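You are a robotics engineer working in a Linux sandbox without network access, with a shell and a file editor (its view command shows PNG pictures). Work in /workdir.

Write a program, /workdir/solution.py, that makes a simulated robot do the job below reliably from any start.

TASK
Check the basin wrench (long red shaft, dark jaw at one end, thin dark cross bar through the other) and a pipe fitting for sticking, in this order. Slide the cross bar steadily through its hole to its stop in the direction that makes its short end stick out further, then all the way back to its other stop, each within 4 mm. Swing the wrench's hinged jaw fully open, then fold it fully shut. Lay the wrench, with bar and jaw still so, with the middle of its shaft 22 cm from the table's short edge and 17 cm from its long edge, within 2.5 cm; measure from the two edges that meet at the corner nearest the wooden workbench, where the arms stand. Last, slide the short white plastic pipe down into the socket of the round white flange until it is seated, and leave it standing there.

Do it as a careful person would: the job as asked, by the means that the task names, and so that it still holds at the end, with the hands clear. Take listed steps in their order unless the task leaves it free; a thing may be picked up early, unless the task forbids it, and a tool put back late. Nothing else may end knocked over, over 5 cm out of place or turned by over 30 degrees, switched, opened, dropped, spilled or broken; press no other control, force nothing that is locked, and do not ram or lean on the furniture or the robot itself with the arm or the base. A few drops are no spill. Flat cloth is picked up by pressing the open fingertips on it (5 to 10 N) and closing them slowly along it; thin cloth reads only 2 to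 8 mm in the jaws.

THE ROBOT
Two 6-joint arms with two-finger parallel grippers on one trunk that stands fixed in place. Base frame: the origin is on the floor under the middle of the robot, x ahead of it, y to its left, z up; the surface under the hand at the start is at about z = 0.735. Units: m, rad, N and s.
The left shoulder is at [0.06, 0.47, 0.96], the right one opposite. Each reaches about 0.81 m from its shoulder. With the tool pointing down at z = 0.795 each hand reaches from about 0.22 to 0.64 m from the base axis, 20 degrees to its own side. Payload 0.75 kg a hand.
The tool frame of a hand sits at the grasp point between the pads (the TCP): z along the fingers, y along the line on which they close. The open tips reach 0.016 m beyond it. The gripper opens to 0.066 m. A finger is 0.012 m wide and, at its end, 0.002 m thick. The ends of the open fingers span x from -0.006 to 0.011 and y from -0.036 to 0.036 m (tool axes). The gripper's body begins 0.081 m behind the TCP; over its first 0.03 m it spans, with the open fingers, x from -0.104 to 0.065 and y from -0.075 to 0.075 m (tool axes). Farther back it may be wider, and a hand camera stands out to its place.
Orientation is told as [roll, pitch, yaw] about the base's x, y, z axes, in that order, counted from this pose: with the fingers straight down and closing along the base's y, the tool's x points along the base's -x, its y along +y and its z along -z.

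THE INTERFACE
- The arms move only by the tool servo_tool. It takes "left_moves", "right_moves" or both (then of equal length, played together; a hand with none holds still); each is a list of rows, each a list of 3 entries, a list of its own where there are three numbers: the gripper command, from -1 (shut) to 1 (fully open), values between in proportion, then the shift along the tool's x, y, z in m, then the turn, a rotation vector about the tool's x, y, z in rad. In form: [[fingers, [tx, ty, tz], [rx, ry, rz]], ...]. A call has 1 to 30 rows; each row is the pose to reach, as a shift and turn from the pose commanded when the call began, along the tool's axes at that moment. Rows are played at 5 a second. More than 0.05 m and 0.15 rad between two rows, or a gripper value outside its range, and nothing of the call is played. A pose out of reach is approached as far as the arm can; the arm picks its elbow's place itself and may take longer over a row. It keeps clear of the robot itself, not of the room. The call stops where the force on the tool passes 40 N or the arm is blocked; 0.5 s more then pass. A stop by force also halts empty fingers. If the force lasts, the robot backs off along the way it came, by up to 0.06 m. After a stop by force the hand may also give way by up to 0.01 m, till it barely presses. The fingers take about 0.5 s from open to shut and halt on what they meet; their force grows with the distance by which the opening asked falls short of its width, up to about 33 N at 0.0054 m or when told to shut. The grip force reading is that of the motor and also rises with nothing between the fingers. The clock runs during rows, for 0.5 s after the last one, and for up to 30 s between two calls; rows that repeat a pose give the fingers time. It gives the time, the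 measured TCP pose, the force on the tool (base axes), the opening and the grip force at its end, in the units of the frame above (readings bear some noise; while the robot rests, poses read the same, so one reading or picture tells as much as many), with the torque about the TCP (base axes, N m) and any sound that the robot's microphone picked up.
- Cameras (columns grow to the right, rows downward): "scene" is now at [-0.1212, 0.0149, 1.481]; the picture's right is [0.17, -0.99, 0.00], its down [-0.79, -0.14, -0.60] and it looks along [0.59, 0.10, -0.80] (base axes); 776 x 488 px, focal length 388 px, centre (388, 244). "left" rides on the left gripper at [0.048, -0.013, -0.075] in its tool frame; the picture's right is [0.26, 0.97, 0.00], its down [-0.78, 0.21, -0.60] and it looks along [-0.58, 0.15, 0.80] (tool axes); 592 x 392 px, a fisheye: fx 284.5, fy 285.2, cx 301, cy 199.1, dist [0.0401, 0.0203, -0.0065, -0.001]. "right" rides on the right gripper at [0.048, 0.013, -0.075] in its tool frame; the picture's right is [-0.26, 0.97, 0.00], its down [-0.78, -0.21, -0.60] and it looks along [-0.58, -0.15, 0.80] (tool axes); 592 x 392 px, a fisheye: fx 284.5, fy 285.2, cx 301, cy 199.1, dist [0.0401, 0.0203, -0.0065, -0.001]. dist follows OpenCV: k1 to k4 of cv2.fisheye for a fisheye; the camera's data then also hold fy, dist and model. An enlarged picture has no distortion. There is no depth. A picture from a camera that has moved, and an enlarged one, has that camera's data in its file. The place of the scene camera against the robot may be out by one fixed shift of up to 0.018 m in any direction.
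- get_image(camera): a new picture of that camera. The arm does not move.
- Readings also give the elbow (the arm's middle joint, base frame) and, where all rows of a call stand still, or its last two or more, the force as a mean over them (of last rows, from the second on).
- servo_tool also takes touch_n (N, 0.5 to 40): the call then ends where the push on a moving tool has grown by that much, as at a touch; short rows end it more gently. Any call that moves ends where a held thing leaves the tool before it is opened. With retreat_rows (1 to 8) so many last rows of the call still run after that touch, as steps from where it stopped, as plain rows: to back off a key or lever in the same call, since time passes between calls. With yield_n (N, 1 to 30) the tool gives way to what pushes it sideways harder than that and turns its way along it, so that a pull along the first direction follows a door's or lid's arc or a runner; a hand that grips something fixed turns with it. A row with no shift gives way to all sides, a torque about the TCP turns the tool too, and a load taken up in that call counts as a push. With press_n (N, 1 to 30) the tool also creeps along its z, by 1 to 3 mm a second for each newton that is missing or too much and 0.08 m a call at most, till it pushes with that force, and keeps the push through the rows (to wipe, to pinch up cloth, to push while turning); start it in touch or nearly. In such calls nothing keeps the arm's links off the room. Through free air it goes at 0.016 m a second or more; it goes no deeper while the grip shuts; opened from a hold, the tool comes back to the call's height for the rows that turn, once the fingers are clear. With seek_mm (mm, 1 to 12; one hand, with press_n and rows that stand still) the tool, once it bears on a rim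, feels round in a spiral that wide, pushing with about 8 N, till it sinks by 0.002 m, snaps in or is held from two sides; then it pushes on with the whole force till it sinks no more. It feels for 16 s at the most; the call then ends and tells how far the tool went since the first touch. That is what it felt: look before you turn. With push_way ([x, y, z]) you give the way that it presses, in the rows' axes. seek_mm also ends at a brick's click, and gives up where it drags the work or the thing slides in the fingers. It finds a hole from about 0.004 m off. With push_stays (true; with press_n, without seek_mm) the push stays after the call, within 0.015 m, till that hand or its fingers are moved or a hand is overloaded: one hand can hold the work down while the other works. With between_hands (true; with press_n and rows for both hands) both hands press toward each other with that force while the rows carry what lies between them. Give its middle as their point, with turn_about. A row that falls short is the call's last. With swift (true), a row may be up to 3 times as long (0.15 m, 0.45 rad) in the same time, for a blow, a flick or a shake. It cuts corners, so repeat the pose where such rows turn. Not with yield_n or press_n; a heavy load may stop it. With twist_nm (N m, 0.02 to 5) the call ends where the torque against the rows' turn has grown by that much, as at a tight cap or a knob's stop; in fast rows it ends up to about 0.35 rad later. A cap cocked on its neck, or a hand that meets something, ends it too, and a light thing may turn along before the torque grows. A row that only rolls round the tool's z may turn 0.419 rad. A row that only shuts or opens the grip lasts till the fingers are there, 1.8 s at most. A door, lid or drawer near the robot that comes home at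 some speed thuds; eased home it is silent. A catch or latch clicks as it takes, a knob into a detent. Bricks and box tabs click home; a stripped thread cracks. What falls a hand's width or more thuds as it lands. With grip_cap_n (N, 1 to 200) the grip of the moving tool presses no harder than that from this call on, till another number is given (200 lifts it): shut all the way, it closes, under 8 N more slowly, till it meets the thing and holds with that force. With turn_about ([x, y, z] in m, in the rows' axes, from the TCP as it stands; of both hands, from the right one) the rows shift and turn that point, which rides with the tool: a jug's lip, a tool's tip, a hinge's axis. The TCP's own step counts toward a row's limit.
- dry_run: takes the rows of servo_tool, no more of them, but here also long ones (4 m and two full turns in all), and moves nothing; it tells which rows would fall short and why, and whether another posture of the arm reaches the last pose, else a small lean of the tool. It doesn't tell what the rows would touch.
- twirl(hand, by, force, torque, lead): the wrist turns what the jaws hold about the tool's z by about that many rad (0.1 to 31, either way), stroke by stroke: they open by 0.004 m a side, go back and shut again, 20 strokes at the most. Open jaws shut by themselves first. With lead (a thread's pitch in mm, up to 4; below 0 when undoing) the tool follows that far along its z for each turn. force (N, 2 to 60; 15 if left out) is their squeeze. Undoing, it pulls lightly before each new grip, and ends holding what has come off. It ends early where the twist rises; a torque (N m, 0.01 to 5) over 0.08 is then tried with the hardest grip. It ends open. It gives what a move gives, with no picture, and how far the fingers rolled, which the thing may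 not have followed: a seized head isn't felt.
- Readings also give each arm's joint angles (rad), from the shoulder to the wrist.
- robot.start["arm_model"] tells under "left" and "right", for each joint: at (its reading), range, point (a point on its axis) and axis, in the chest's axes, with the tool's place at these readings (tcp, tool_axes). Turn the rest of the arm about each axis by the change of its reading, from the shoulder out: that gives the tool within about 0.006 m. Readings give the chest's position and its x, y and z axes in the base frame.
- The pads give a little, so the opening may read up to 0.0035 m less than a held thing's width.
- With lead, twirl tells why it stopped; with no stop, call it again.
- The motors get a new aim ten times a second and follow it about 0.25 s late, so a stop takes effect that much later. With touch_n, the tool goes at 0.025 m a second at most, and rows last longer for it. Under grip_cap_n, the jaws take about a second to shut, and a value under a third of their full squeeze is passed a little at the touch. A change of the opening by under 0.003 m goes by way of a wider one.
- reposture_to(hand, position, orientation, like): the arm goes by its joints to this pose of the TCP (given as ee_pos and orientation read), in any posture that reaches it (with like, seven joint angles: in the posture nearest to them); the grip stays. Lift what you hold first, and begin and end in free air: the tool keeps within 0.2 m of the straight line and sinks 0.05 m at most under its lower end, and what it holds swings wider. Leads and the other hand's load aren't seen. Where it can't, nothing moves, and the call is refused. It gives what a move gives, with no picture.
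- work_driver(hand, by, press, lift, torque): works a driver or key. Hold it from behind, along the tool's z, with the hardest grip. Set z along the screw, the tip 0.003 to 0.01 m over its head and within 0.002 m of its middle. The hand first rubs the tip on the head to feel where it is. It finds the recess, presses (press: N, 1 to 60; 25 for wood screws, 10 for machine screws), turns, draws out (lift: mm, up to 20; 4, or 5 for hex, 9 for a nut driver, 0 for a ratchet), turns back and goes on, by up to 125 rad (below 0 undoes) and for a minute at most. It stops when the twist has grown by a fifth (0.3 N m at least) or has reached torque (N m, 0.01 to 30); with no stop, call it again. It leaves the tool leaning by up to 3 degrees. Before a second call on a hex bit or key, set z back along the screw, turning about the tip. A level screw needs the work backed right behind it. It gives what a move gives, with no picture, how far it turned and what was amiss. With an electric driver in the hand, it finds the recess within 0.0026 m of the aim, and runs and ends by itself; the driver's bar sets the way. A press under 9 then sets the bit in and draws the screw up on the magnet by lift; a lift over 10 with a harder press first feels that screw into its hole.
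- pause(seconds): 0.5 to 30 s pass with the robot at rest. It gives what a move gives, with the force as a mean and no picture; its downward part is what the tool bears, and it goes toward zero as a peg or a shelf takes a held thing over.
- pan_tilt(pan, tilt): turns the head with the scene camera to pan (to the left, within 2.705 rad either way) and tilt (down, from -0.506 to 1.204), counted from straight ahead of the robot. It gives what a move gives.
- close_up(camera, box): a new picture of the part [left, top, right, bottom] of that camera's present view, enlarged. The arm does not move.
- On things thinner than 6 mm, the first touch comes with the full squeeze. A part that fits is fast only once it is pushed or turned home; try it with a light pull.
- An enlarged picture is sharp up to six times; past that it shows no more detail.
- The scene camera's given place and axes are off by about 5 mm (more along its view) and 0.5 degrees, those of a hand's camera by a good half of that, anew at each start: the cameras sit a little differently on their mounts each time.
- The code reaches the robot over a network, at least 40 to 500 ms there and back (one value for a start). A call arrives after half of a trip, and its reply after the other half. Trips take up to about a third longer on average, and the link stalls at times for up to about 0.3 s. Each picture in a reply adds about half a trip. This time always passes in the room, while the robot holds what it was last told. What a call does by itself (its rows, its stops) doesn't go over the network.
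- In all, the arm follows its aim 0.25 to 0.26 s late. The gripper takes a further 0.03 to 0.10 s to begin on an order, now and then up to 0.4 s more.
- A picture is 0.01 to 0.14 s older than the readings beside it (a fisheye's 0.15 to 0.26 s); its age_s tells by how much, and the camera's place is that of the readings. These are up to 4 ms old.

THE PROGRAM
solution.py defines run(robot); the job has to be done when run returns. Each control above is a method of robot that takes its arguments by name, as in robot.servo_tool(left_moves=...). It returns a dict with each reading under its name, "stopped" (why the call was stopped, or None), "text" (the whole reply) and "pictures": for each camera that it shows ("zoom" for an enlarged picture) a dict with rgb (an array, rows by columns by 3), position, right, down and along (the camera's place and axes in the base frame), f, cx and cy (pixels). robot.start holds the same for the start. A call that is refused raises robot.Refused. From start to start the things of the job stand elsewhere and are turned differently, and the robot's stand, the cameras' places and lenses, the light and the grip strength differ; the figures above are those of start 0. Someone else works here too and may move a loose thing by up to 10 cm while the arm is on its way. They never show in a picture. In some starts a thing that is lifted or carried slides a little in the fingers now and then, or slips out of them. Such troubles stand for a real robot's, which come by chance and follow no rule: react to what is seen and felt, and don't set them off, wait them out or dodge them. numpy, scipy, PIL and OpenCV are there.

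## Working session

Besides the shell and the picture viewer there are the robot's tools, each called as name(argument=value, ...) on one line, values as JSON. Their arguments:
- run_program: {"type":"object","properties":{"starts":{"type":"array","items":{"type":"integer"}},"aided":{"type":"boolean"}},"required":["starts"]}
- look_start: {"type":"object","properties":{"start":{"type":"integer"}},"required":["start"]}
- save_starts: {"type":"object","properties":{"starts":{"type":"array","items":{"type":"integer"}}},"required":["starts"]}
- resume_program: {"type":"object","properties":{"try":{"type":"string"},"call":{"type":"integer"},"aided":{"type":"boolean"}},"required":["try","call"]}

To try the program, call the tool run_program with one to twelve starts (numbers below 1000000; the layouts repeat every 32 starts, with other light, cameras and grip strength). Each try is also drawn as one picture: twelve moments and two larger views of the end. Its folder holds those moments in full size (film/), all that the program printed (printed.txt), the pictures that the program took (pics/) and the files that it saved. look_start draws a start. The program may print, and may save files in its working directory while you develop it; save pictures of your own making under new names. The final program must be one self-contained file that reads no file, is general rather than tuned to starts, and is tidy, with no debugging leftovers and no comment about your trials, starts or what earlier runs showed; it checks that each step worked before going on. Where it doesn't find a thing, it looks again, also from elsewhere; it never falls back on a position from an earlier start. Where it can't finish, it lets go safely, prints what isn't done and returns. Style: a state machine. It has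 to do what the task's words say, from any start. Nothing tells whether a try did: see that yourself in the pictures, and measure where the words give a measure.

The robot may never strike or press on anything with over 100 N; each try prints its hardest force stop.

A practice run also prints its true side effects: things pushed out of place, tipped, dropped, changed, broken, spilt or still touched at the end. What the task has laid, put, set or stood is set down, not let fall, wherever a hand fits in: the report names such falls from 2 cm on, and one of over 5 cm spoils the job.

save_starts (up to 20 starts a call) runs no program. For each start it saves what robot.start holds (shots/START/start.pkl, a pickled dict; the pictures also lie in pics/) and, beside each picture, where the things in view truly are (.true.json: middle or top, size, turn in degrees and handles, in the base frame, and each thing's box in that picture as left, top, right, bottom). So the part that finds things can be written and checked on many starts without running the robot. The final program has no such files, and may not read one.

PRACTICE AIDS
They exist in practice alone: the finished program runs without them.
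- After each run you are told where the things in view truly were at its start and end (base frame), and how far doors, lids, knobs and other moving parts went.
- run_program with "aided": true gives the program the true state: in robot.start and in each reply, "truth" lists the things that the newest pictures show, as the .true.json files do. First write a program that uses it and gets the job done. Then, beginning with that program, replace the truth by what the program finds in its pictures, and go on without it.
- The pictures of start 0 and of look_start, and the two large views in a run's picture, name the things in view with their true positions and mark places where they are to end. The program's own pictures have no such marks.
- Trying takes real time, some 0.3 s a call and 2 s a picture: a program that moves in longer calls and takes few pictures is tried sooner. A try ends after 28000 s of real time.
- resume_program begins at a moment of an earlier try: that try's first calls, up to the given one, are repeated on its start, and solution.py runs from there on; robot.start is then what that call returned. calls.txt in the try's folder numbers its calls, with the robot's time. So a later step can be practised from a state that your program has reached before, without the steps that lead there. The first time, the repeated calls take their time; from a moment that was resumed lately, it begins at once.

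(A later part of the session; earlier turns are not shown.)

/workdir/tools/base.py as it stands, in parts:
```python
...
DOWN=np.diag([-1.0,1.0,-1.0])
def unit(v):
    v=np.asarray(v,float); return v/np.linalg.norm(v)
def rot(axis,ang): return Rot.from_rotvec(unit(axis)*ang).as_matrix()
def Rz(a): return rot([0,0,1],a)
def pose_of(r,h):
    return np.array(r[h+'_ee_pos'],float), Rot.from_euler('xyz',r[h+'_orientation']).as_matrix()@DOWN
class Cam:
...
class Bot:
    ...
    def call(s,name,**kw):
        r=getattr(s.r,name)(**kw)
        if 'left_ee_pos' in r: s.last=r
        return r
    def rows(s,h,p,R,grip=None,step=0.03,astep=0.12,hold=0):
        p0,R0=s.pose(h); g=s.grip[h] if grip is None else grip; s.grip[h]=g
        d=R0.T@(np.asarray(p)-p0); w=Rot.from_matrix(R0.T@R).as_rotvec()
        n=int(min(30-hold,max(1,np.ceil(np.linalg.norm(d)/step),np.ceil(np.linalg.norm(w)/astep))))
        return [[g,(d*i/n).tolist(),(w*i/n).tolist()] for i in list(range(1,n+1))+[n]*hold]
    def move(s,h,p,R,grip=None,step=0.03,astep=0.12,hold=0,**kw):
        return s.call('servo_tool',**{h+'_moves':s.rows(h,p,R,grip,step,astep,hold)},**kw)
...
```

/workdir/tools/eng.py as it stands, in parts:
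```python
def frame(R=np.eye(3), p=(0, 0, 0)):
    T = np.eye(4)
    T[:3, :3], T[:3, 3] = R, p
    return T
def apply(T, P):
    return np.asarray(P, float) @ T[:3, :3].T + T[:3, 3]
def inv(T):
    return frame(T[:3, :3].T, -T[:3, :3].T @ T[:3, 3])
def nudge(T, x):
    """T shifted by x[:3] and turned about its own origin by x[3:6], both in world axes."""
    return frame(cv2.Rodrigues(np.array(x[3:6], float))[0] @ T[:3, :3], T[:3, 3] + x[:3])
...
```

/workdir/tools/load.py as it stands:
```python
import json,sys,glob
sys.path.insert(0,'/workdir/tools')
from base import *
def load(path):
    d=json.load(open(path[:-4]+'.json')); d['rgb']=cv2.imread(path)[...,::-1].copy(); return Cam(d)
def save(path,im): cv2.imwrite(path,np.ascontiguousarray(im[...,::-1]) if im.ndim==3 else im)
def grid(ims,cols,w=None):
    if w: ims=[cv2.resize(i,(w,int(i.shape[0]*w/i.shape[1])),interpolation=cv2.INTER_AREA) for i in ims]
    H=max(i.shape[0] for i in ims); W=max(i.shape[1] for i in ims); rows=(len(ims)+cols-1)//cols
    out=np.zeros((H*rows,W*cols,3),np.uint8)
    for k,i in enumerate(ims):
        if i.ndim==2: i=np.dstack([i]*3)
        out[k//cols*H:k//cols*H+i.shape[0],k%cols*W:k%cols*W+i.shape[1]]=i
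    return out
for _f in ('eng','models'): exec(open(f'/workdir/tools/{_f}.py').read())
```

View /workdir/scratch/008_start4.png

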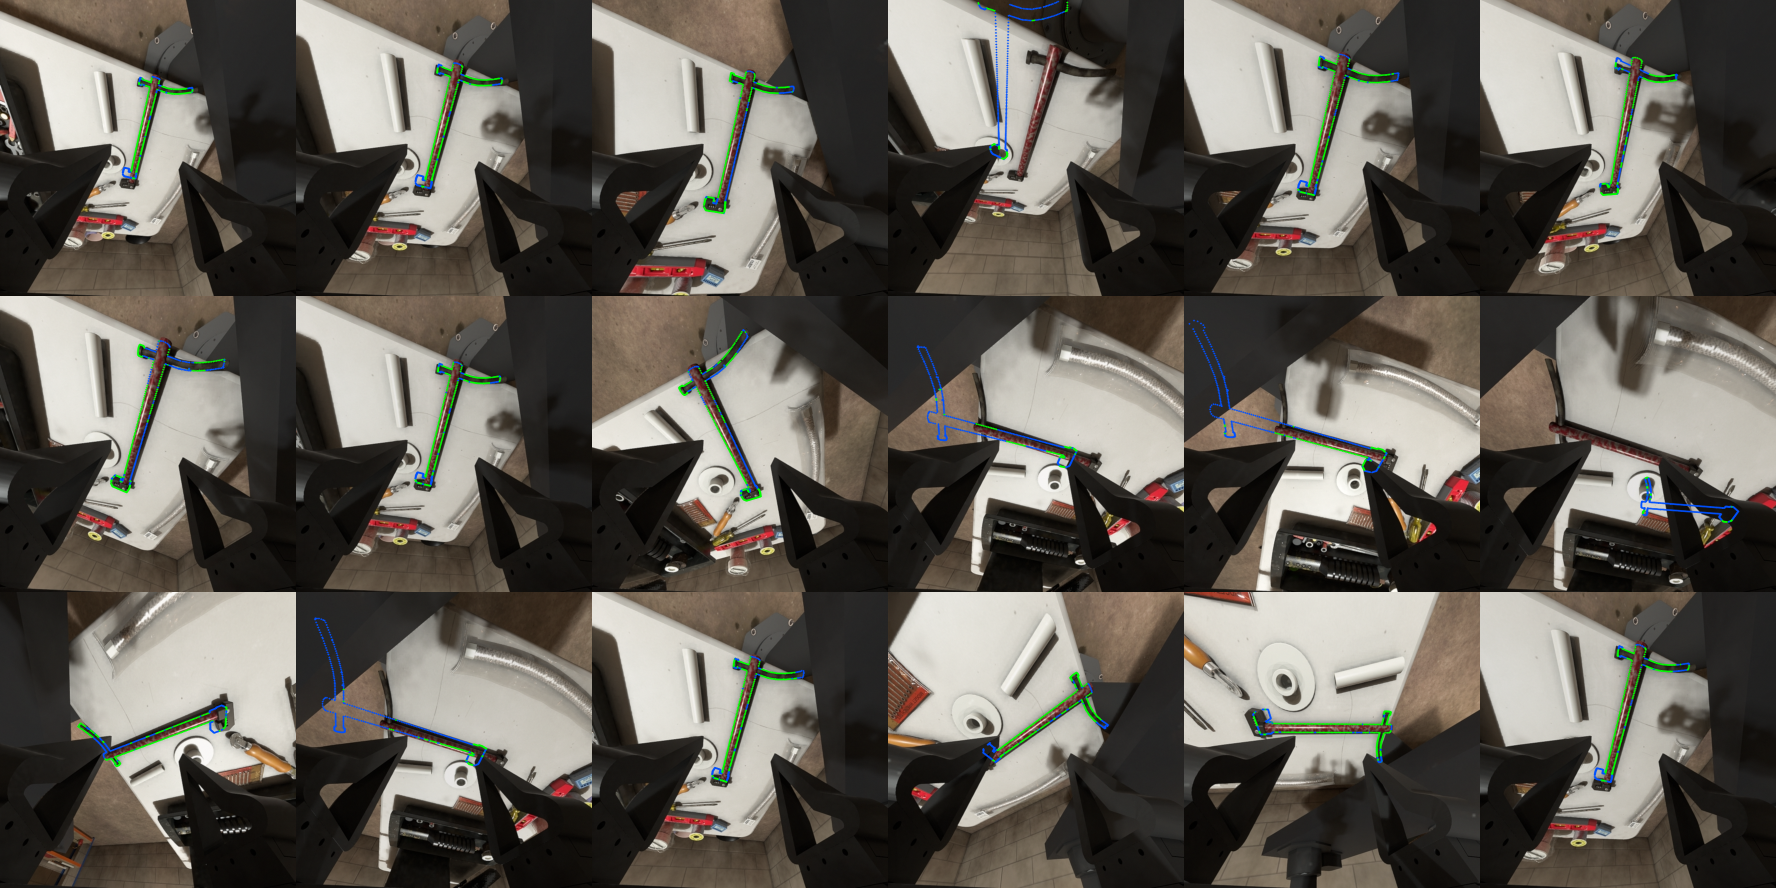

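```bash
cd /workdir; cat > tools/kin.py <<'E'
JOINTS=[0,1,3,4,5,6]
class Chain:
    def __init__(s,model,chest=(0,0,0.96)):
        s.at=np.array(model['at'])[JOINTS]; s.range=np.array(model['range'])[JOINTS]
        s.point=np.array(model['point'])[JOINTS]+chest; s.axis=np.array([unit(a) for a in np.array(model['axis'])[JOINTS]])
        u,_,vt=np.linalg.svd(np.array(model['tool_axes']).T); s.tool=frame(u@vt,np.array(model['tcp'])+chest)
    def fk(s,q):
        T=np.eye(4); pts=[]; axes=[]
        for a,p,d in zip(s.axis,s.point,q-s.at):
            pts.append(apply(T,p)); axes.append(T[:3,:3]@a)
            R=cv2.Rodrigues(a*d)[0]; T=T@frame(R,p-R@p)
        T=T@s.tool; pts=np.array(pts); axes=np.array(axes)
        return T,np.vstack([np.cross(axes,T[:3,3]-pts).T,axes.T]),pts
def gap(A,B):
    """shift and turn (world axes) from A to B"""
    return np.r_[B[:3,3]-A[:3,3],Rot.from_matrix(B[:3,:3]@A[:3,:3].T).as_rotvec()]
E
sed -i "s/('eng','models')/('eng','models','kin')/" tools/load.py
cat > scratch/ba.py <<'E'
import sys,pickle,time; sys.path.insert(0,'/workdir/tools')
from load import *
from scipy.optimize import least_squares
np.set_printoptions(suppress=True,linewidth=200)
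run=sys.argv[1]
D=pickle.load(open(f'runs/{run}/log.pkl','rb')); L=D['log']; h=L[0]['h']; ch=Chain(D['model'][h])
cams=[Cam(e['z']) for e in L]
G=np.array([cv2.cvtColor(c.rgb,cv2.COLOR_RGB2GRAY) for c in cams])
mask=cv2.dilate((G.max(0)<75).astype(np.uint8),np.ones((11,11)))==0
sift=cv2.SIFT_create(contrastThreshold=0.008); cl=cv2.createCLAHE(3,(6,6))
F=[sift.detectAndCompute(cl.apply(g),mask.astype(np.uint8)) for g in G]
print([len(f[0]) for f in F])
K=np.array([[cams[0].f[0],0,cams[0].c[0]],[0,cams[0].f[1],cams[0].c[1]],[0,0,1]])
bf=cv2.BFMatcher(); M=[]
for i in range(len(L)):
  for j in range(min(i,18)):
    if np.linalg.norm(cams[i].p-cams[j].p)<0.02: continue
    m=[a for a,b in bf.knnMatch(F[i][1],F[j][1],k=2) if a.distance<0.75*b.distance]
    if len(m)<15: continue
    a=np.array([F[i][0][k.queryIdx].pt for k in m]); b=np.array([F[j][0][k.trainIdx].pt for k in m])
    E,ok=cv2.findEssentialMat(a,b,K,cv2.RANSAC,0.999,0.8); ok=ok.ravel()>0
    if ok.sum()<12: continue
    for u,v in list(zip(a[ok],b[ok]))[::max(1,ok.sum()//80)]: M.append((i,j,*u,*v))
M=np.array(M); print(len(M)); I,J=M[:,0].astype(int),M[:,1].astype(int)
def loc(uv):
    q=np.c_[(uv-cams[0].c)/cams[0].f,np.ones(len(uv))]; return q/np.linalg.norm(q,axis=1,keepdims=True)
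A,Bq=loc(M[:,2:4]),loc(M[:,4:6])
q=np.array([e['r'][h+'_joint angles'] for e in L])[:,JOINTS]
Tr=[frame(*pose_of(e['r'],h)[::-1]) for e in L]
print('fk err',np.abs([gap(ch.fk(a)[0],T) for a,T in zip(q,Tr)]).max(0).round(4))
mount=[inv(T)@frame(c.R,c.p) for T,c in zip(Tr,cams)]
def epi(Ts):
    Ts=np.array(Ts); a=np.einsum('nij,nj->ni',Ts[I,:3,:3],A); b=np.einsum('nij,nj->ni',Ts[J,:3,:3],Bq); t=Ts[I,:3,3]-Ts[J,:3,3]
    n1=np.cross(t,a); n2=np.cross(t,b)
    return (n1*b).sum(1)/np.sqrt((n1**2).sum(1)+(n2**2).sum(1))*cams[0].f[0]
def poses(x): return [ch.fk(a+x[:6])[0]@inv(ch.fk(a)[0])@T@nudge(m,x[6:12]) for a,T,m in zip(q,Tr,mount)]
x=np.zeros(12)
for fs in (10,3,1):
    f=least_squares(lambda x:np.r_[epi(poses(x)),x/np.array([.02,.1,.1,.1,.1,.2,.003,.003,.003,.005,.005,.005])*3],x,loss='soft_l1' if fs>1 else 'cauchy',f_scale=fs); x=f.x
    print('offs',np.degrees(x[:6]).round(2),'mount',(x[6:9]*1000).round(1),np.degrees(x[9:]).round(2),'med',np.median(abs(f.fun)).round(2))
P0=poses(x); n=len(L)
def free(y): return [nudge(T,d) for T,d in zip(P0,y.reshape(-1,6))]
from scipy.sparse import lil_matrix
sp=lil_matrix((len(M)+6*n,6*n))
for k in range(6): sp[np.arange(len(M)),I*6+k]=1; sp[np.arange(len(M)),J*6+k]=1
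sp[len(M)+np.arange(6*n),np.arange(6*n)]=1
y=np.zeros(6*n)
for fs in (3,1,0.5):
    f=least_squares(lambda y:np.r_[epi(free(y)),y/np.tile([.03]*3+[.1]*3,n)],y,loss='soft_l1' if fs>1 else 'cauchy',f_scale=fs,jac_sparsity=sp,x_scale=np.tile([.003]*3+[.01]*3,n),max_nfev=40); y=f.x
print('free med',np.median(abs(f.fun)).round(2))
for e,T,m,Tread,a in zip(L,free(y),mount,Tr,q):
    Tt=T@inv(nudge(m,x[6:12])); g=gap(Tread,Tt); Jm=ch.fk(a)[1]; tau=Jm.T@np.r_[e['r'][h+'_mean force'],e['r'][h+'_ft_torque']]
    print(f"{e['tag']:20s} dp",(g[:3]*1000).round(1),'dr',np.degrees(g[3:]).round(1),'dq',np.degrees(np.linalg.solve(Jm,g)).round(1),'tau',tau.round(1))
pickle.dump(dict(x=x,T=free(y)),open(f'scratch/{run}_ba.pkl','wb'))
E
time python3 scratch/ba.py 008_start28 | cut -c1-170
```

```text
[3623, 3525, 3435, 3590, 3501, 3388, 3494, 3541, 4366, 4367, 4106, 4336, 3850, 4523, 3597, 3644, 3617, 3309, 3552, 3591, 3482, 3551, 3518, 3540, 3601, 3541, 3577, 3598, 3
16096
fk err [0.0006 0.0004 0.0005 0.0014 0.0032 0.0022]
offs [-0.    1.42  1.1  -3.89 -4.84 -8.2 ] mount [3.8 2.2 0.9] [-0.35 -0.2   0.02] med 0.49
offs [-0.    0.22  0.3  -3.94 -4.26 -8.02] mount [ 4.4  2.  -0.4] [-0.06 -0.18  0.01] med 0.21
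offs [ 0.   -0.21 -0.19 -3.98 -3.98 -7.93] mount [ 5.   1.5 -2.5] [ 0.06 -0.17  0.01] med 0.13
free med 0.23
0.3 0 0 0 0.0        dp [ 53.3  14.6 -26.4] dr [-0.4 -3.5 -8.6] dq [ -4.    8.8  -4.4  -0.1  -7.9 -12.6] tau [-0.3 -0.9  0.3 -0.2  1.1 -0. ]
0.25 0 0 0 0.0       dp [34.8 10.7 13.4] dr [-0.8 -3.5 -9.2] dq [ -2.8   2.2  -5.8   0.5   0.1 -12.3] tau [ 0.2 -2.  -2.1  0.2  0.1  0. ]
0.25 0 0.3 0 0.0     dp [-20.8   9.5   1.9] dr [-2.6 -3.5 -8.5] dq [-0.8 -6.1  8.6 -0.6 -5.9 -9.7] tau [0.4 1.2 5.3 0.  2.7 0. ]
0.25 0 -0.3 0 0.0    dp [89.1  5.4 49.4] dr [ 0.6 -3.3 -9.6] dq [ -6.4   6.7 -18.3   6.8   7.3 -21.8] tau [-0.4 -0.1 -4.6 -0.2 -2.2  0.1]
0.25 0 0 0 0.0       dp [41.2 12.4 12.8] dr [-0.6 -3.5 -9.2] dq [ -3.4   3.3  -6.9   0.4   0.  -12.8] tau [ 0.6  1.1  5.   0.2  2.3 -0. ]
0.25 0 0 0.3 0.0     dp [36.2 60.1 26.3] dr [ -2.9  -1.3 -10.1] dq [-11.4  -4.3  -0.5  -1.2  -3.3 -21. ] tau [-1.1  0.8  4.6  0.3  2.2  0. ]
0.25 0 0 -0.3 0.0    dp [ 34.3 -42.7  18.8] dr [ 1.3 -4.2 -7.9] dq [ 8.8  0.9 -5.9 -0.5  0.2  1.4] tau [ 0.6  0.1  0.4  0.1 -0.1 -0.1]
0.25 0 0 0 0.0       dp [38.3  8.2 20.6] dr [-0.9 -3.3 -9.3] dq [ -2.4   2.   -7.3   0.3   1.9 -11.8] tau [-0.4  2.9  2.3 -0.2 -0.4 -0. ]
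0.25 -0.7 0 0 0.0    dp [ 28.8 -38.3  13.4] dr [ 3.6 -3.8 -7.8] dq [ 8.7  1.6 -5.1 -4.3 -0.2  3.1] tau [ 0.4  2.4  0.9  0.2 -0.8 -0. ]
0.25 -1.57 0 0 0.0   dp [-12.7 -66.  -22.8] dr [ 21.7 -17.9  -9.3] dq [ 22.6 -11.4  20.3 -24.5 -27.7  24.8] tau [ 0.3  1.   5.   0.1  2.9 -0. ]
0.25 -1.57 0.3 0 0.0 dp [-24.  -18.8  -3.7] dr [ 6.3 -5.7 -9.1] dq [ 8.1 -5.7 10.3 -9.5 -7.2  5.9] tau [-1.1  0.9  4.9  0.4  2.4  0. ]
0.22 -1.57 0 0 0.0   dp [-17.  -52.5   3.7] dr [ 20.8 -20.5  -8.5] dq [ 20.  -14.3  19.9 -25.4 -25.8  25.7] tau [ 0.4 -2.3 -2.2  0.1 -0.1 -0. ]
0.25 -2.3 0 0 0.0    dp [-151.9  199.3 -379.8] dr [ 18.8 -33.8 -11. ] dq [ -20.9  -10.2   97.1  -20.6 -121.1  -22.2] tau [0.3 1.1 5.  0.1 2.5 0. ]
0.25 -1.57 0 0 0.0   dp [-14.9 -64.1 -13.6] dr [ 21.9 -19.1  -8.9] dq [ 22.  -13.   20.8 -24.  -27.7  25.4] tau [ 0.1  0.4 -3.9  0.1 -2.4  0. ]
0.25 0 0 0 0.0       dp [36.8  7.5 14.6] dr [-0.5 -3.2 -9.2] dq [ -2.1   2.6  -6.6   0.1   0.7 -11.4] tau [-0.3 -0.1 -4.9 -0.1 -2.7 -0. ]
0.25 0.7 0 0 0.0     dp [14.4 56.1  8. ] dr [-1.1 -4.  -9.3] dq [-10.   -2.5   1.6   1.   -3.2 -19.7] tau [-0.4 -0.4  1.3 -0.1  1.4  0. ]
0.25 1.57 0 0 0.0    dp [-52.1  75.3  11.2] dr [-1.3 -4.5 -9.5] dq [ -9.8 -14.5  18.7   0.4  -8.9 -19.5] tau [ 0.1  1.1  5.   0.1  2.6 -0. ]
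0.25 0 0 0 0.0       dp [35.5 10.  19.6] dr [-1.  -3.3 -9.3] dq [ -2.6   1.6  -6.6   0.3   1.6 -12.1] tau [ 0.4  0.  -4.7  0.1 -2.8 -0. ]
[0.002, 0, 0]        dp [35.4  9.7 19.3] dr [-0.9 -3.3 -9.3] dq [ -2.6   1.6  -6.6   0.3   1.6 -12. ] tau [ 0.4  0.8 -1.   0.2 -0.8  0. ]
[0.002, 0, 0]        dp [35.   9.5 19.2] dr [-0.8 -3.3 -9.3] dq [ -2.4   1.6  -6.5   0.2   1.5 -11.8] tau [0.1 1.6 1.5 0.2 0.2 0. ]
[0.004, 0, 0]        dp [32.3  9.7 17. ] dr [-0.8 -3.5 -9.3] dq [ -2.5   1.3  -5.6   0.3   0.7 -11.9] tau [0.2 1.6 4.3 0.2 1.7 0.1]
[-0.002, 0, 0]       dp [32.   9.7 16.8] dr [-0.7 -3.6 -9.2] dq [ -2.4   1.3  -5.5   0.2   0.6 -11.7] tau [0.3 0.5 1.  0.2 0.4 0.1]
[-0.002, 0, 0]       dp [32.1  9.6 17. ] dr [-0.8 -3.6 -9.2] dq [ -2.4   1.3  -5.5   0.3   0.6 -11.8] tau [-0.2 -0.4 -1.9 -0.  -1.   0. ]
[-0.004, 0, 0]       dp [35.2  9.1 19.1] dr [-0.8 -3.3 -9.3] dq [ -2.4   1.7  -6.5   0.2   1.5 -11.8] tau [-0.3 -0.2 -4.6 -0.  -2.6  0.1]
[0, 0.002, 0]        dp [35.2  8.4 19.2] dr [-0.9 -3.3 -9.3] dq [ -2.3   1.7  -6.6   0.3   1.5 -11.8] tau [ 0.2  0.2 -3.3  0.2 -2.2  0.1]
[0, 0.002, 0]        dp [35.5  6.7 19.5] dr [-0.8 -3.3 -9.3] dq [ -1.9   1.7  -6.8   0.2   1.7 -11.3] tau [ 0.4  0.1 -4.   0.3 -2.4  0.1]
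[0, 0.004, 0]        dp [35.6  4.5 19.2] dr [-0.7 -3.3 -9.2] dq [ -1.5   1.9  -6.8   0.1   1.7 -10.8] tau [ 0.3  0.2 -3.9  0.2 -2.4  0.1]
[0, -0.002, 0]       dp [35.9  4.4 19.1] dr [-0.7 -3.2 -9.3] dq [ -1.5   1.9  -6.9   0.1   1.7 -10.8] tau [-0.4  0.3 -3.2 -0.2 -2.   0. ]
[0, -0.002, 0]       dp [36.2  5.9 19.2] dr [-0.7 -3.2 -9.3] dq [ -1.7   2.   -7.    0.1   1.8 -11.1] tau [-0.4  0.5 -2.6 -0.2 -1.8 -0. ]
[0, -0.004, 0]       dp [36.7  9.  19.2] dr [-0.9 -3.2 -9.3] dq [ -2.4   1.9  -6.9   0.2   1.8 -11.9] tau [-0.4  1.  -0.8 -0.1 -1.  -0. ]
real	2m14.143s
user	3m8.508s
sys	0m0.:00s
```

```bash
cd /workdir; python3 - <<'E'
s=open('scratch/ba.py').read()
a=s.index('P0=poses(x)')
s=s[:a]+'''
def rep(r): print(' per view',' '.join(f'{np.median(abs(r[(I==i)|(J==i)])):.2f}' for i in range(len(L))))
rep(epi(poses(x)))
def poses2(x,dq): return [ch.fk(a+x[:6]+d)[0]@inv(ch.fk(a)[0])@T@nudge(m,x[6:12]) for a,T,m,d in zip(q,Tr,mount,dq)]
n=len(L)
from scipy.sparse import lil_matrix
y=np.zeros(6*n)
for it in range(6):
    r=epi(poses2(x,y.reshape(-1,6))); Jm=np.zeros((len(r),6*n)); P=poses2(x,y.reshape(-1,6))
    for i in range(n):
        for k in range(6):
            d=y.reshape(-1,6)[i].copy(); d[k]+=1e-5; Q=list(P); Q[i]=ch.fk(q[i]+x[:6]+d)[0]@inv(ch.fk(q[i])[0])@Tr[i]@nudge(mount[i],x[6:12]); Jm[:,i*6+k]=(epi(Q)-r)/1e-5
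    w=1/(1+(r/0.5)**2)/0.5**2
    y-=np.linalg.solve(Jm.T@(Jm*w[:,None])+np.eye(6*n)/0.003**2,Jm.T@(w*r)+y/0.003**2)
rep(epi(poses2(x,y.reshape(-1,6))))
for e,d,a,T in list(zip(L,y.reshape(-1,6),q,Tr))[:24]:
    g=gap(ch.fk(a)[0],ch.fk(a+x[:6])[0])
    if len(sys.argv)>2: print(f"{e['tag']:20s} dq",np.degrees(d).round(2),'tcp err',(g[:3]*1000).round(0),np.degrees(g[3:]).round(1))
print('rms dq',np.degrees(y.reshape(-1,6).std(0)).round(2))
pickle.dump(dict(x=x,T=poses2(x,y.reshape(-1,6))),open(f'scratch/{run}_ba.pkl','wb'))
'''
s=s.replace("print([len(f[0]) for f in F])","")
open('scratch/ba.py','w').write(s)
E
export OMP_NUM_THREADS=1 OPENBLAS_NUM_THREADS=1; (python3 scratch/ba.py 008_start28 v > scratch/o28.txt; python3 scratch/ba.py 008_start5 > scratch/o5.txt) & python3 scratch/ba.py 008_start4 > scratch/o4.txt; wait; cat scratch/o28.txt scratch/o4.txt scratch/o5.txt | cut -c1-190
```

```text
16096
fk err [0.0006 0.0004 0.0005 0.0014 0.0032 0.0022]
offs [-0.    1.42  1.1  -3.89 -4.84 -8.2 ] mount [3.8 2.2 0.9] [-0.35 -0.2   0.02] med 0.49
offs [-0.    0.22  0.3  -3.94 -4.26 -8.02] mount [ 4.4  2.  -0.4] [-0.06 -0.18  0.01] med 0.21
offs [ 0.   -0.21 -0.19 -3.98 -3.98 -7.93] mount [ 5.   1.5 -2.5] [ 0.06 -0.17  0.01] med 0.13
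 per view 0.12 0.13 0.12 0.12 0.11 0.12 0.11 0.12 0.11 0.11 0.16 0.23 15.32 0.42 0.13 0.12 0.14 0.13 0.13 0.13 0.12 0.13 0.12 0.12 0.13 0.14 0.12 0.11 0.12 0.11
 per view 0.09 0.11 0.10 0.10 0.10 0.11 0.09 0.10 0.09 0.11 0.13 0.18 14.12 0.34 0.11 0.10 0.13 0.11 0.11 0.12 0.12 0.10 0.11 0.10 0.11 0.10 0.11 0.10 0.10 0.10
0.3 0 0 0 0.0        dq [ 0.02  0.03  0.05 -0.01 -0.08  0.06] tcp err [17. 10.  3.] [ 3.3 -4.7 -9.5]
0.25 0 0 0 0.0       dq [-0.02 -0.03  0.03  0.04  0.   -0.03] tcp err [17.  9.  3.] [  3.2  -4.6 -10.1]
0.25 0 0.3 0 0.0     dq [-0.01  0.01 -0.01 -0.01  0.06 -0.03] tcp err [16. 12. -1.] [ 1.1 -4.5 -9.3]
0.25 0 -0.3 0 0.0    dq [-0.03 -0.01  0.    0.03 -0.05 -0.02] tcp err [16.  3.  7.] [  4.4  -4.6 -10.5]
0.25 0 0 0 0.0       dq [-0.02  0.01  0.02  0.01 -0.04 -0.02] tcp err [17.  9.  3.] [  3.2  -4.6 -10.1]
0.25 0 0 0.3 0.0     dq [ 0.02  0.04 -0.01 -0.05  0.02  0.09] tcp err [20.  2.  4.] [  1.1  -2.5 -10.8]
0.25 0 0 -0.3 0.0    dq [-0.    0.02 -0.02  0.08  0.02 -0.07] tcp err [10. 16. -2.] [ 4.9 -5.4 -8.9]
0.25 0 0 0 0.0       dq [-0.02 -0.03 -0.01 -0.01  0.04 -0.  ] tcp err [17.  9.  3.] [  2.9  -4.5 -10.2]
0.25 -0.7 0 0 0.0    dq [ 0.01 -0.01 -0.04  0.06  0.08 -0.03] tcp err [16. 11.  3.] [  3.4  -4.3 -10.1]
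0.25 -1.57 0 0 0.0   dq [ 0.05  0.02  0.06  0.04 -0.03  0.01] tcp err [15. 12.  3.] [ 4.2 -4.  -9.9]
0.25 -1.57 0.3 0 0.0 dq [-0.01  0.06  0.06  0.04 -0.09  0.02] tcp err [19.  5.  5.] [  2.   -2.2 -10.7]
0.22 -1.57 0 0 0.0   dq [ 0.02  0.01  0.08  0.05 -0.04 -0.03] tcp err [16. 11.  3.] [  3.5  -4.1 -10.3]
0.25 -2.3 0 0 0.0    dq [ 0.08  0.21 -0.07  0.03 -0.06  0.03] tcp err [15. 12.  3.] [ 3.8 -4.  -9.9]
0.25 -1.57 0 0 0.0   dq [ 0.07 -0.   -0.03  0.03  0.08  0.03] tcp err [15. 12.  3.] [  3.6  -4.  -10.1]
0.25 0 0 0 0.0       dq [ 0.   -0.04 -0.02 -0.01  0.05  0.02] tcp err [17. 10.  3.] [  3.1  -4.5 -10.1]
0.25 0.7 0 0 0.0     dq [-0.03  0.01 -0.01 -0.04  0.01  0.02] tcp err [17.  8.  3.] [  3.1  -4.8 -10. ]
0.25 1.57 0 0 0.0    dq [-0.02 -0.04  0.05 -0.02  0.02  0.03] tcp err [17.  9.  3.] [ 2.9 -4.7 -9.9]
0.25 0 0 0 0.0       dq [-0.01  0.   -0.02 -0.03  0.03  0.01] tcp err [17.  9.  3.] [  2.9  -4.6 -10.1]
[0.002, 0, 0]        dq [-0.02  0.01  0.02 -0.03 -0.04  0.  ] tcp err [17.  9.  3.] [  2.9  -4.6 -10.1]
[0.002, 0, 0]        dq [ 0.   -0.01 -0.02 -0.01  0.03  0.  ] tcp err [17.  9.  3.] [  2.9  -4.5 -10.1]
[0.004, 0, 0]        dq [-0.02 -0.01 -0.01  0.    0.02 -0.03] tcp err [17.  9.  3.] [  3.   -4.6 -10.1]
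[-0.002, 0, 0]       dq [-0.01 -0.01  0.03  0.01 -0.02 -0.02] tcp err [17.  9.  3.] [  3.1  -4.6 -10.1]
[-0.002, 0, 0]       dq [-0.03 -0.    0.01 -0.01 -0.02 -0.02] tcp err [17.  9.  3.] [  3.   -4.6 -10.1]
[-0.004, 0, 0]       dq [ 0.01 -0.01 -0.02 -0.02  0.03  0.01] tcp err [17.  9.  3.] [  2.9  -4.5 -10.1]
rms dq [0.03 0.05 0.03 0.03 0.04 0.03]
16736
fk err [0.0005 0.0006 0.0008 0.0025 0.0017 0.0024]
offs [ 0.    0.88 -0.76  5.13  4.09 -0.58] mount [-2.   2.3 -8.2] [ 0.72  1.65 -0.  ] med 0.29
offs [-0.    0.11 -0.88  5.15  3.83 -0.64] mount [ 2.   1.7 -3.2] [ 0.34  0.65 -0.02] med 0.18
offs [ 0.   -0.   -0.99  5.18  3.69 -0.56] mount [ 4.1  1.5 -1.4] [ 0.17  0.14 -0.01] med 0.14
 per view 0.13 0.12 0.18 0.17 0.13 0.14 0.14 0.12 0.13 0.18 0.21 0.14 0.89 0.15 0.13 0.15 1.71 0.15 0.16 0.13 0.13 0.13 0.13 0.13 0.13 0.13 0.13 0.13 0.14 0.14
 per view 0.09 0.11 0.15 0.14 0.11 0.10 0.10 0.09 0.12 0.15 0.20 0.12 0.89 0.14 0.10 0.13 1.46 0.12 0.11 0.11 0.11 0.11 0.12 0.12 0.11 0.10 0.11 0.11 0.11 0.11
rms dq [0.02 0.04 0.05 0.04 0.05 0.03]
16223
fk err [0.0006 0.0007 0.0007 0.0023 0.0025 0.0019]
offs [ 0.    1.05  0.27 -1.49  0.49 -0.86] mount [ 2.8  5.4 -1.3] [ 0.87  0.12 -0.01] med 0.22
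offs [-0.    0.04  0.2  -1.4   1.06 -0.86] mount [ 2.8  3.2 -0.4] [ 0.28 -0.01 -0.01] med 0.15
offs [-0.   -0.34  0.15 -1.36  1.31 -0.88] mount [ 2.3  2.2 -0. ] [-0.02  0.04 -0.01] med 0.12
 per view 0.10 0.12 0.13 0.10 0.12 0.10 0.11 0.10 0.14 7.09 0.26 0.36 0.26 0.22 0.11 0.15 0.48 0.11 0.11 0.11 0.11 0.11 0.12 0.12 0.11 0.13 0.10 0.11 0.11 0.12
 per view 0.09 0.10 0.10 0.09 0.10 0.09 0.10 0.09 0.12 7.11 0.20 0.28 0.23 0.17 0.09 0.11 0.45 0.09 0.09 0.10 0.10 0.10 0.10 0.10 0.10 0.11 0.10 0.09 0.10 0.10
rms dq [0.03 0.04 0.05 0.05 0.04 0.06]
```

```bash
cd /workdir; cat >> tools/kin.py <<'E'
def ik(ch,T,q,n=30):
    q=np.array(q,float)
    for _ in range(n):
        A,J,_=ch.fk(q); e=gap(A,T)
        if np.abs(e).max()<1e-6: break
        d=J.T@np.linalg.solve(J@J.T+1e-5*np.eye(6),e); q+=d*min(1,0.4/np.abs(d).max())
    return q
E
cat > scratch/e3.py <<'E'
import pickle
def run(robot):
    b=Bot(robot); log=[]; rng=np.random.default_rng(0)
    for h,sg in (('left',1),('right',-1)):
      ch=Chain(robot.start['arm_model'][h])
      for p,R in (([0.36,sg*0.15,0.87],DOWN),([0.42,sg*0.12,0.9],Rz(-sg*0.75)@rot([0,1,0],-1.0)@DOWN),([0.33,sg*0.42,0.87],DOWN)):
        o=Rot.from_matrix(R@DOWN).as_euler('xyz')
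        q=np.array(b.last[h+'_joint angles']); qc=ik(ch,frame(R,p),q[JOINTS]); like=np.insert(qc,2,0)
        try: r=b.call('reposture_to',hand=h,position=list(p),orientation=o.tolist(),like=like.tolist())
        except robot.Refused as e: print('refused',e); continue
        print(r['text'].split('\n')[-3:],r['t'])
        def rec(tag): log.append(dict(tag=tag,h=h,qc=qc.copy(),r={k:v for k,v in b.last.items() if k not in('pictures','truth')}))
        rec('repo'); q0=qc.copy()
        def go(qn,n,hold=0):
            nonlocal qc
            A=ch.fk(qc)[0]; rows=[]
            for i in list(range(1,n+1))+[n]*hold:
                D=inv(A)@ch.fk(qc+(qn-qc)*i/n)[0]; rows.append([1,D[:3,3].tolist(),Rot.from_matrix(D[:3,:3]).as_rotvec().tolist()])
            b.call('servo_tool',**{h+'_moves':rows}); qc=qn.copy()
        s=np.array([1,1,-1,1,1,1])
        for a,n in ((0.06,5),(-0.06,10),(0.06,4)):
            go(q0+a*s,n); rec(f'big{n}')
        b.call('pause',seconds=1); rec('pause'); b.call('pause',seconds=5); rec('pause'); b.call('pause',seconds=20); rec('pause')
        for k in range(1,15): go(q0+(0.06-0.005*k)*s,1); rec('step')
        for k in range(10): go(q0+rng.uniform(-.06,.06,6),5); rec('rand')
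        o=Rot.from_matrix(R@DOWN).as_euler('xyz'); qc=q0.copy()
        r=b.call('reposture_to',hand=h,position=list(p),orientation=o.tolist(),like=like.tolist()); rec('repo')
      b.move(h,[0.3,sg*0.55,1.05],DOWN,step=0.045)
    pickle.dump(dict(log=log,model=robot.start['arm_model']),open('log.pkl','wb'))
E
cat tools/base.py tools/eng.py tools/kin.py scratch/e3.py > solution.py
```

```text
(no output)
```

run_program(starts=[4,9])

```text
start 4: the program ran to its end; ended at 426 s after 194 calls; force stops 0; side effects: none; picture: runs/009_start4/film.png
truly, at the start (base frame, m): wrench cross bar middle [0.232, 0.001, 0.744], slid to 0.008 (shut 0.0, open 0.03); wrench jaw middle [0.451, 0.168, 0.746], turned to 0.2 degrees (shut 0.0, open 60.0); basin wrench middle [0.343, 0.072, 0.745], turned 46.0 degrees; white pipe stub middle [0.368, -0.037, 0.746], turned 60.0 degrees; socket flange middle [0.447, 0.071, 0.751], turned 38.0 degrees; bagged supply tube middle [0.344, 0.286, 0.745], turned 43.0 degrees; rubber eraser block middle [0.517, -0.142, 0.747], turned 35.0 degrees; square key middle [0.544, -0.14, 0.742], turned -56.0 degrees; large roller wheel middle [0.501, 0.14, 0.747], turned to 0.7 degrees (shut 0.0, open 360.0); dark nut middle [0.552, -0.13, 0.741], turned 45.0 degrees; rubber stopper middle [0.539, -0.167, 0.746], turned 45.0 degrees; carpenter pencil middle [0.569, -0.104, 0.741], turned 27.0 degrees; brass slug middle [0.565, -0.121, 0.741], turned 45.0 degrees; steel coupler middle [0.569, -0.141, 0.744], turned 45.0 degrees; midget wrench pouch middle [0.587, 0.056, 0.738], turned 44.0 degrees; rubber washer middle [0.587, -0.12, 0.74], turned 45.0 degrees
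truly, at the end (base frame, m): wrench cross bar middle [0.232, 0.001, 0.744], slid to 0.008 (shut 0.0, open 0.03); wrench jaw middle [0.451, 0.168, 0.746], turned to 0.2 degrees (shut 0.0, open 60.0); basin wrench middle [0.343, 0.072, 0.745], turned 46.0 degrees; white pipe stub middle [0.368, -0.037, 0.746], turned 60.0 degrees; socket flange middle [0.447, 0.071, 0.751], turned 38.0 degrees; bagged supply tube middle [0.344, 0.286, 0.745], turned 43.0 degrees; left tool box latch middle [0.701, -0.408, 0.924], turned to 84.0 degrees (shut 0.0, open 100.0); brad box middle [0.569, 0.353, 0.746], turned 108.0 degrees
truly, parts that move: wrench cross bar slides from 0 (shut) to 30 (open) mm: 8 at the start, 8 to 8 on the way, 8 at the end; wrench jaw turns from 0 (shut) to 60 (open) degrees: 0.2 at the start, 0.2 to 0.2 on the way, 0.2 at the end; large roller wheel turns from 0 (shut) to 360 (open) degrees: 0.7 at the start, 0.7 to 0.7 on the way, 0.7 at the end; small roller wheel turns from 0 (shut) to 360 (open) degrees: 0.4 at the start, 0.4 to 0.4 on the way, 0.4 at the end; left tool box latch turns from 0 (shut) to 100 (open) degrees: 84 at the start, 84 to 84 on the way, 84 at the end
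['chest position: [0.0, 0.0002, 0.9601]', 'chest axes: [[1.0, 0.0, 0.0], [0.0, 1.0, 0.0], [0.0, 0.0, 1.0]]', 'head pan, tilt: [0.347, 1.189]'] 1.4
['chest position: [0.0, 0.0002, 0.9601]', 'chest axes: [[1.0, 0.0, 0.0], [0.0, 1.0, 0.0], [0.0, 0.0, 1.0]]', 'head pan, tilt: [0.347, 1.189]'] 72.1
['chest position: [0.0, 0.0002, 0.9601]', 'chest axes: [[1.0, 0.0, 0.0], [0.0, 1.0, 0.0], [0.0, 0.0, 1.0]]', 'head pan, tilt: [0.347, 1.189]'] 142.5
['chest position: [0.0, 0.0002, 0.9601]', 'chest axes: [[1.0, 0.0, 0.0], [0.0, 1.0, 0.0], [0.0, 0.0, 1.0]]', 'head pan, tilt: [0.347, 1.189]'] 215.0
['chest position: [0.0, 0.0002, 0.9601]', 'chest axes: [[1.0, 0.0, 0.0], [0.0, 1.0, 0.0], [0.0, 0.0, 1.0]]', 'head pan, tilt: [0.347, 1.189]'] 285.5
['chest position: [0.0, 0.0002, 0.9601]', 'chest axes: [[1.0, 0.0, 0.0], [0.0, 1.0, 0.0], [0.0, 0.0, 1.0]]', 'head pan, tilt: [0.347, 1.189]'] 355.8

start 9: the program ran to its end; ended at 411 s after 194 calls; force stops 0; side effects: none; picture: runs/009_start9/film.png
truly, at the start (base frame, m): wrench cross bar middle [0.279, 0.003, 0.744], slid to 0.008 (shut 0.0, open 0.03); wrench jaw middle [0.498, 0.17, 0.746], turned to 0.2 degrees (shut 0.0, open 60.0); basin wrench middle [0.39, 0.075, 0.745], turned 46.0 degrees; white pipe stub middle [0.387, -0.086, 0.746], turned -31.0 degrees; socket flange middle [0.495, -0.028, 0.751], turned 36.0 degrees; bagged supply tube middle [0.379, 0.251, 0.745], turned 43.0 degrees; brad box middle [0.604, 0.317, 0.746], turned 108.0 degrees; solder spool middle [0.681, 0.29, 0.756], turned 5.0 degrees; large roller wheel middle [0.537, 0.104, 0.747], turned to 0.7 degrees (shut 0.0, open 360.0); rubber eraser block middle [0.552, -0.177, 0.747], turned 35.0 degrees; torpedo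 level middle [0.683, 0.198, 0.747], turned 136.0 degrees; square key middle [0.58, -0.175, 0.742], turned -56.0 degrees; rubber stopper middle [0.574, -0.202, 0.746], turned 45.0 degrees; spline roller middle [0.625, 0.099, 0.747], turned -3.0 degrees; carpenter pencil middle [0.604, -0.139, 0.741], turned 27.0 degrees; brass slug middle [0.6, -0.157, 0.741], turned 45.0 degrees
truly, at the end (base frame, m): wrench cross bar middle [0.279, 0.003, 0.744], slid to 0.008 (shut 0.0, open 0.03); wrench jaw middle [0.498, 0.17, 0.746], turned to 0.2 degrees (shut 0.0, open 60.0); basin wrench middle [0.39, 0.075, 0.745], turned 46.0 degrees; white pipe stub middle [0.387, -0.086, 0.746], turned -31.0 degrees; socket flange middle [0.495, -0.028, 0.751], turned 36.0 degrees; bagged supply tube middle [0.379, 0.251, 0.745], turned 43.0 degrees
truly, parts that move: wrench cross bar slides from 0 (shut) to 30 (open) mm: 8 at the start, 8 to 8 on the way, 8 at the end; wrench jaw turns from 0 (shut) to 60 (open) degrees: 0.2 at the start, 0.2 to 0.2 on the way, 0.2 at the end; large roller wheel turns from 0 (shut) to 360 (open) degrees: 0.7 at the start, 0.7 to 0.7 on the way, 0.7 at the end; left tool box latch turns from 0 (shut) to 100 (open) degrees: 84 at the start, 84 to 84 on the way, 84 at the end
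['chest position: [-0.0001, -0.0001, 0.96]', 'chest axes: [[1.0, 0.0, 0.0], [0.0, 1.0, 0.0], [0.0, 0.0, 1.0]]', 'head pan, tilt: [0.03, 1.1]'] 1.4
['chest position: [-0.0001, -0.0001, 0.96]', 'chest axes: [[1.0, 0.0, 0.0], [0.0, 1.0, 0.0], [0.0, 0.0, 1.0]]', 'head pan, tilt: [0.03, 1.1]'] 69.5
['chest position: [-0.0001, -0.0001, 0.96]', 'chest axes: [[1.0, 0.0, 0.0], [0.0, 1.0, 0.0], [0.0, 0.0, 1.0]]', 'head pan, tilt: [0.03, 1.1]'] 138.1
['chest position: [-0.0001, -0.0001, 0.96]', 'chest axes: [[1.0, 0.0, 0.0], [0.0, 1.0, 0.0], [0.0, 0.0, 1.0]]', 'head pan, tilt: [0.03, 1.1]'] 207.3
['chest position: [-0.0001, -0.0001, 0.96]', 'chest axes: [[1.0, 0.0, 0.0], [0.0, 1.0, 0.0], [0.0, 0.0, 1.0]]', 'head pan, tilt: [0.03, 1.1]'] 275.4
['chest position: [-0.0001, -0.0001, 0.96]', 'chest axes: [[1.0, 0.0, 0.0], [0.0, 1.0, 0.0], [0.0, 0.0, 1.0]]', 'head pan, tilt: [0.03, 1.1]'] 343.8
```

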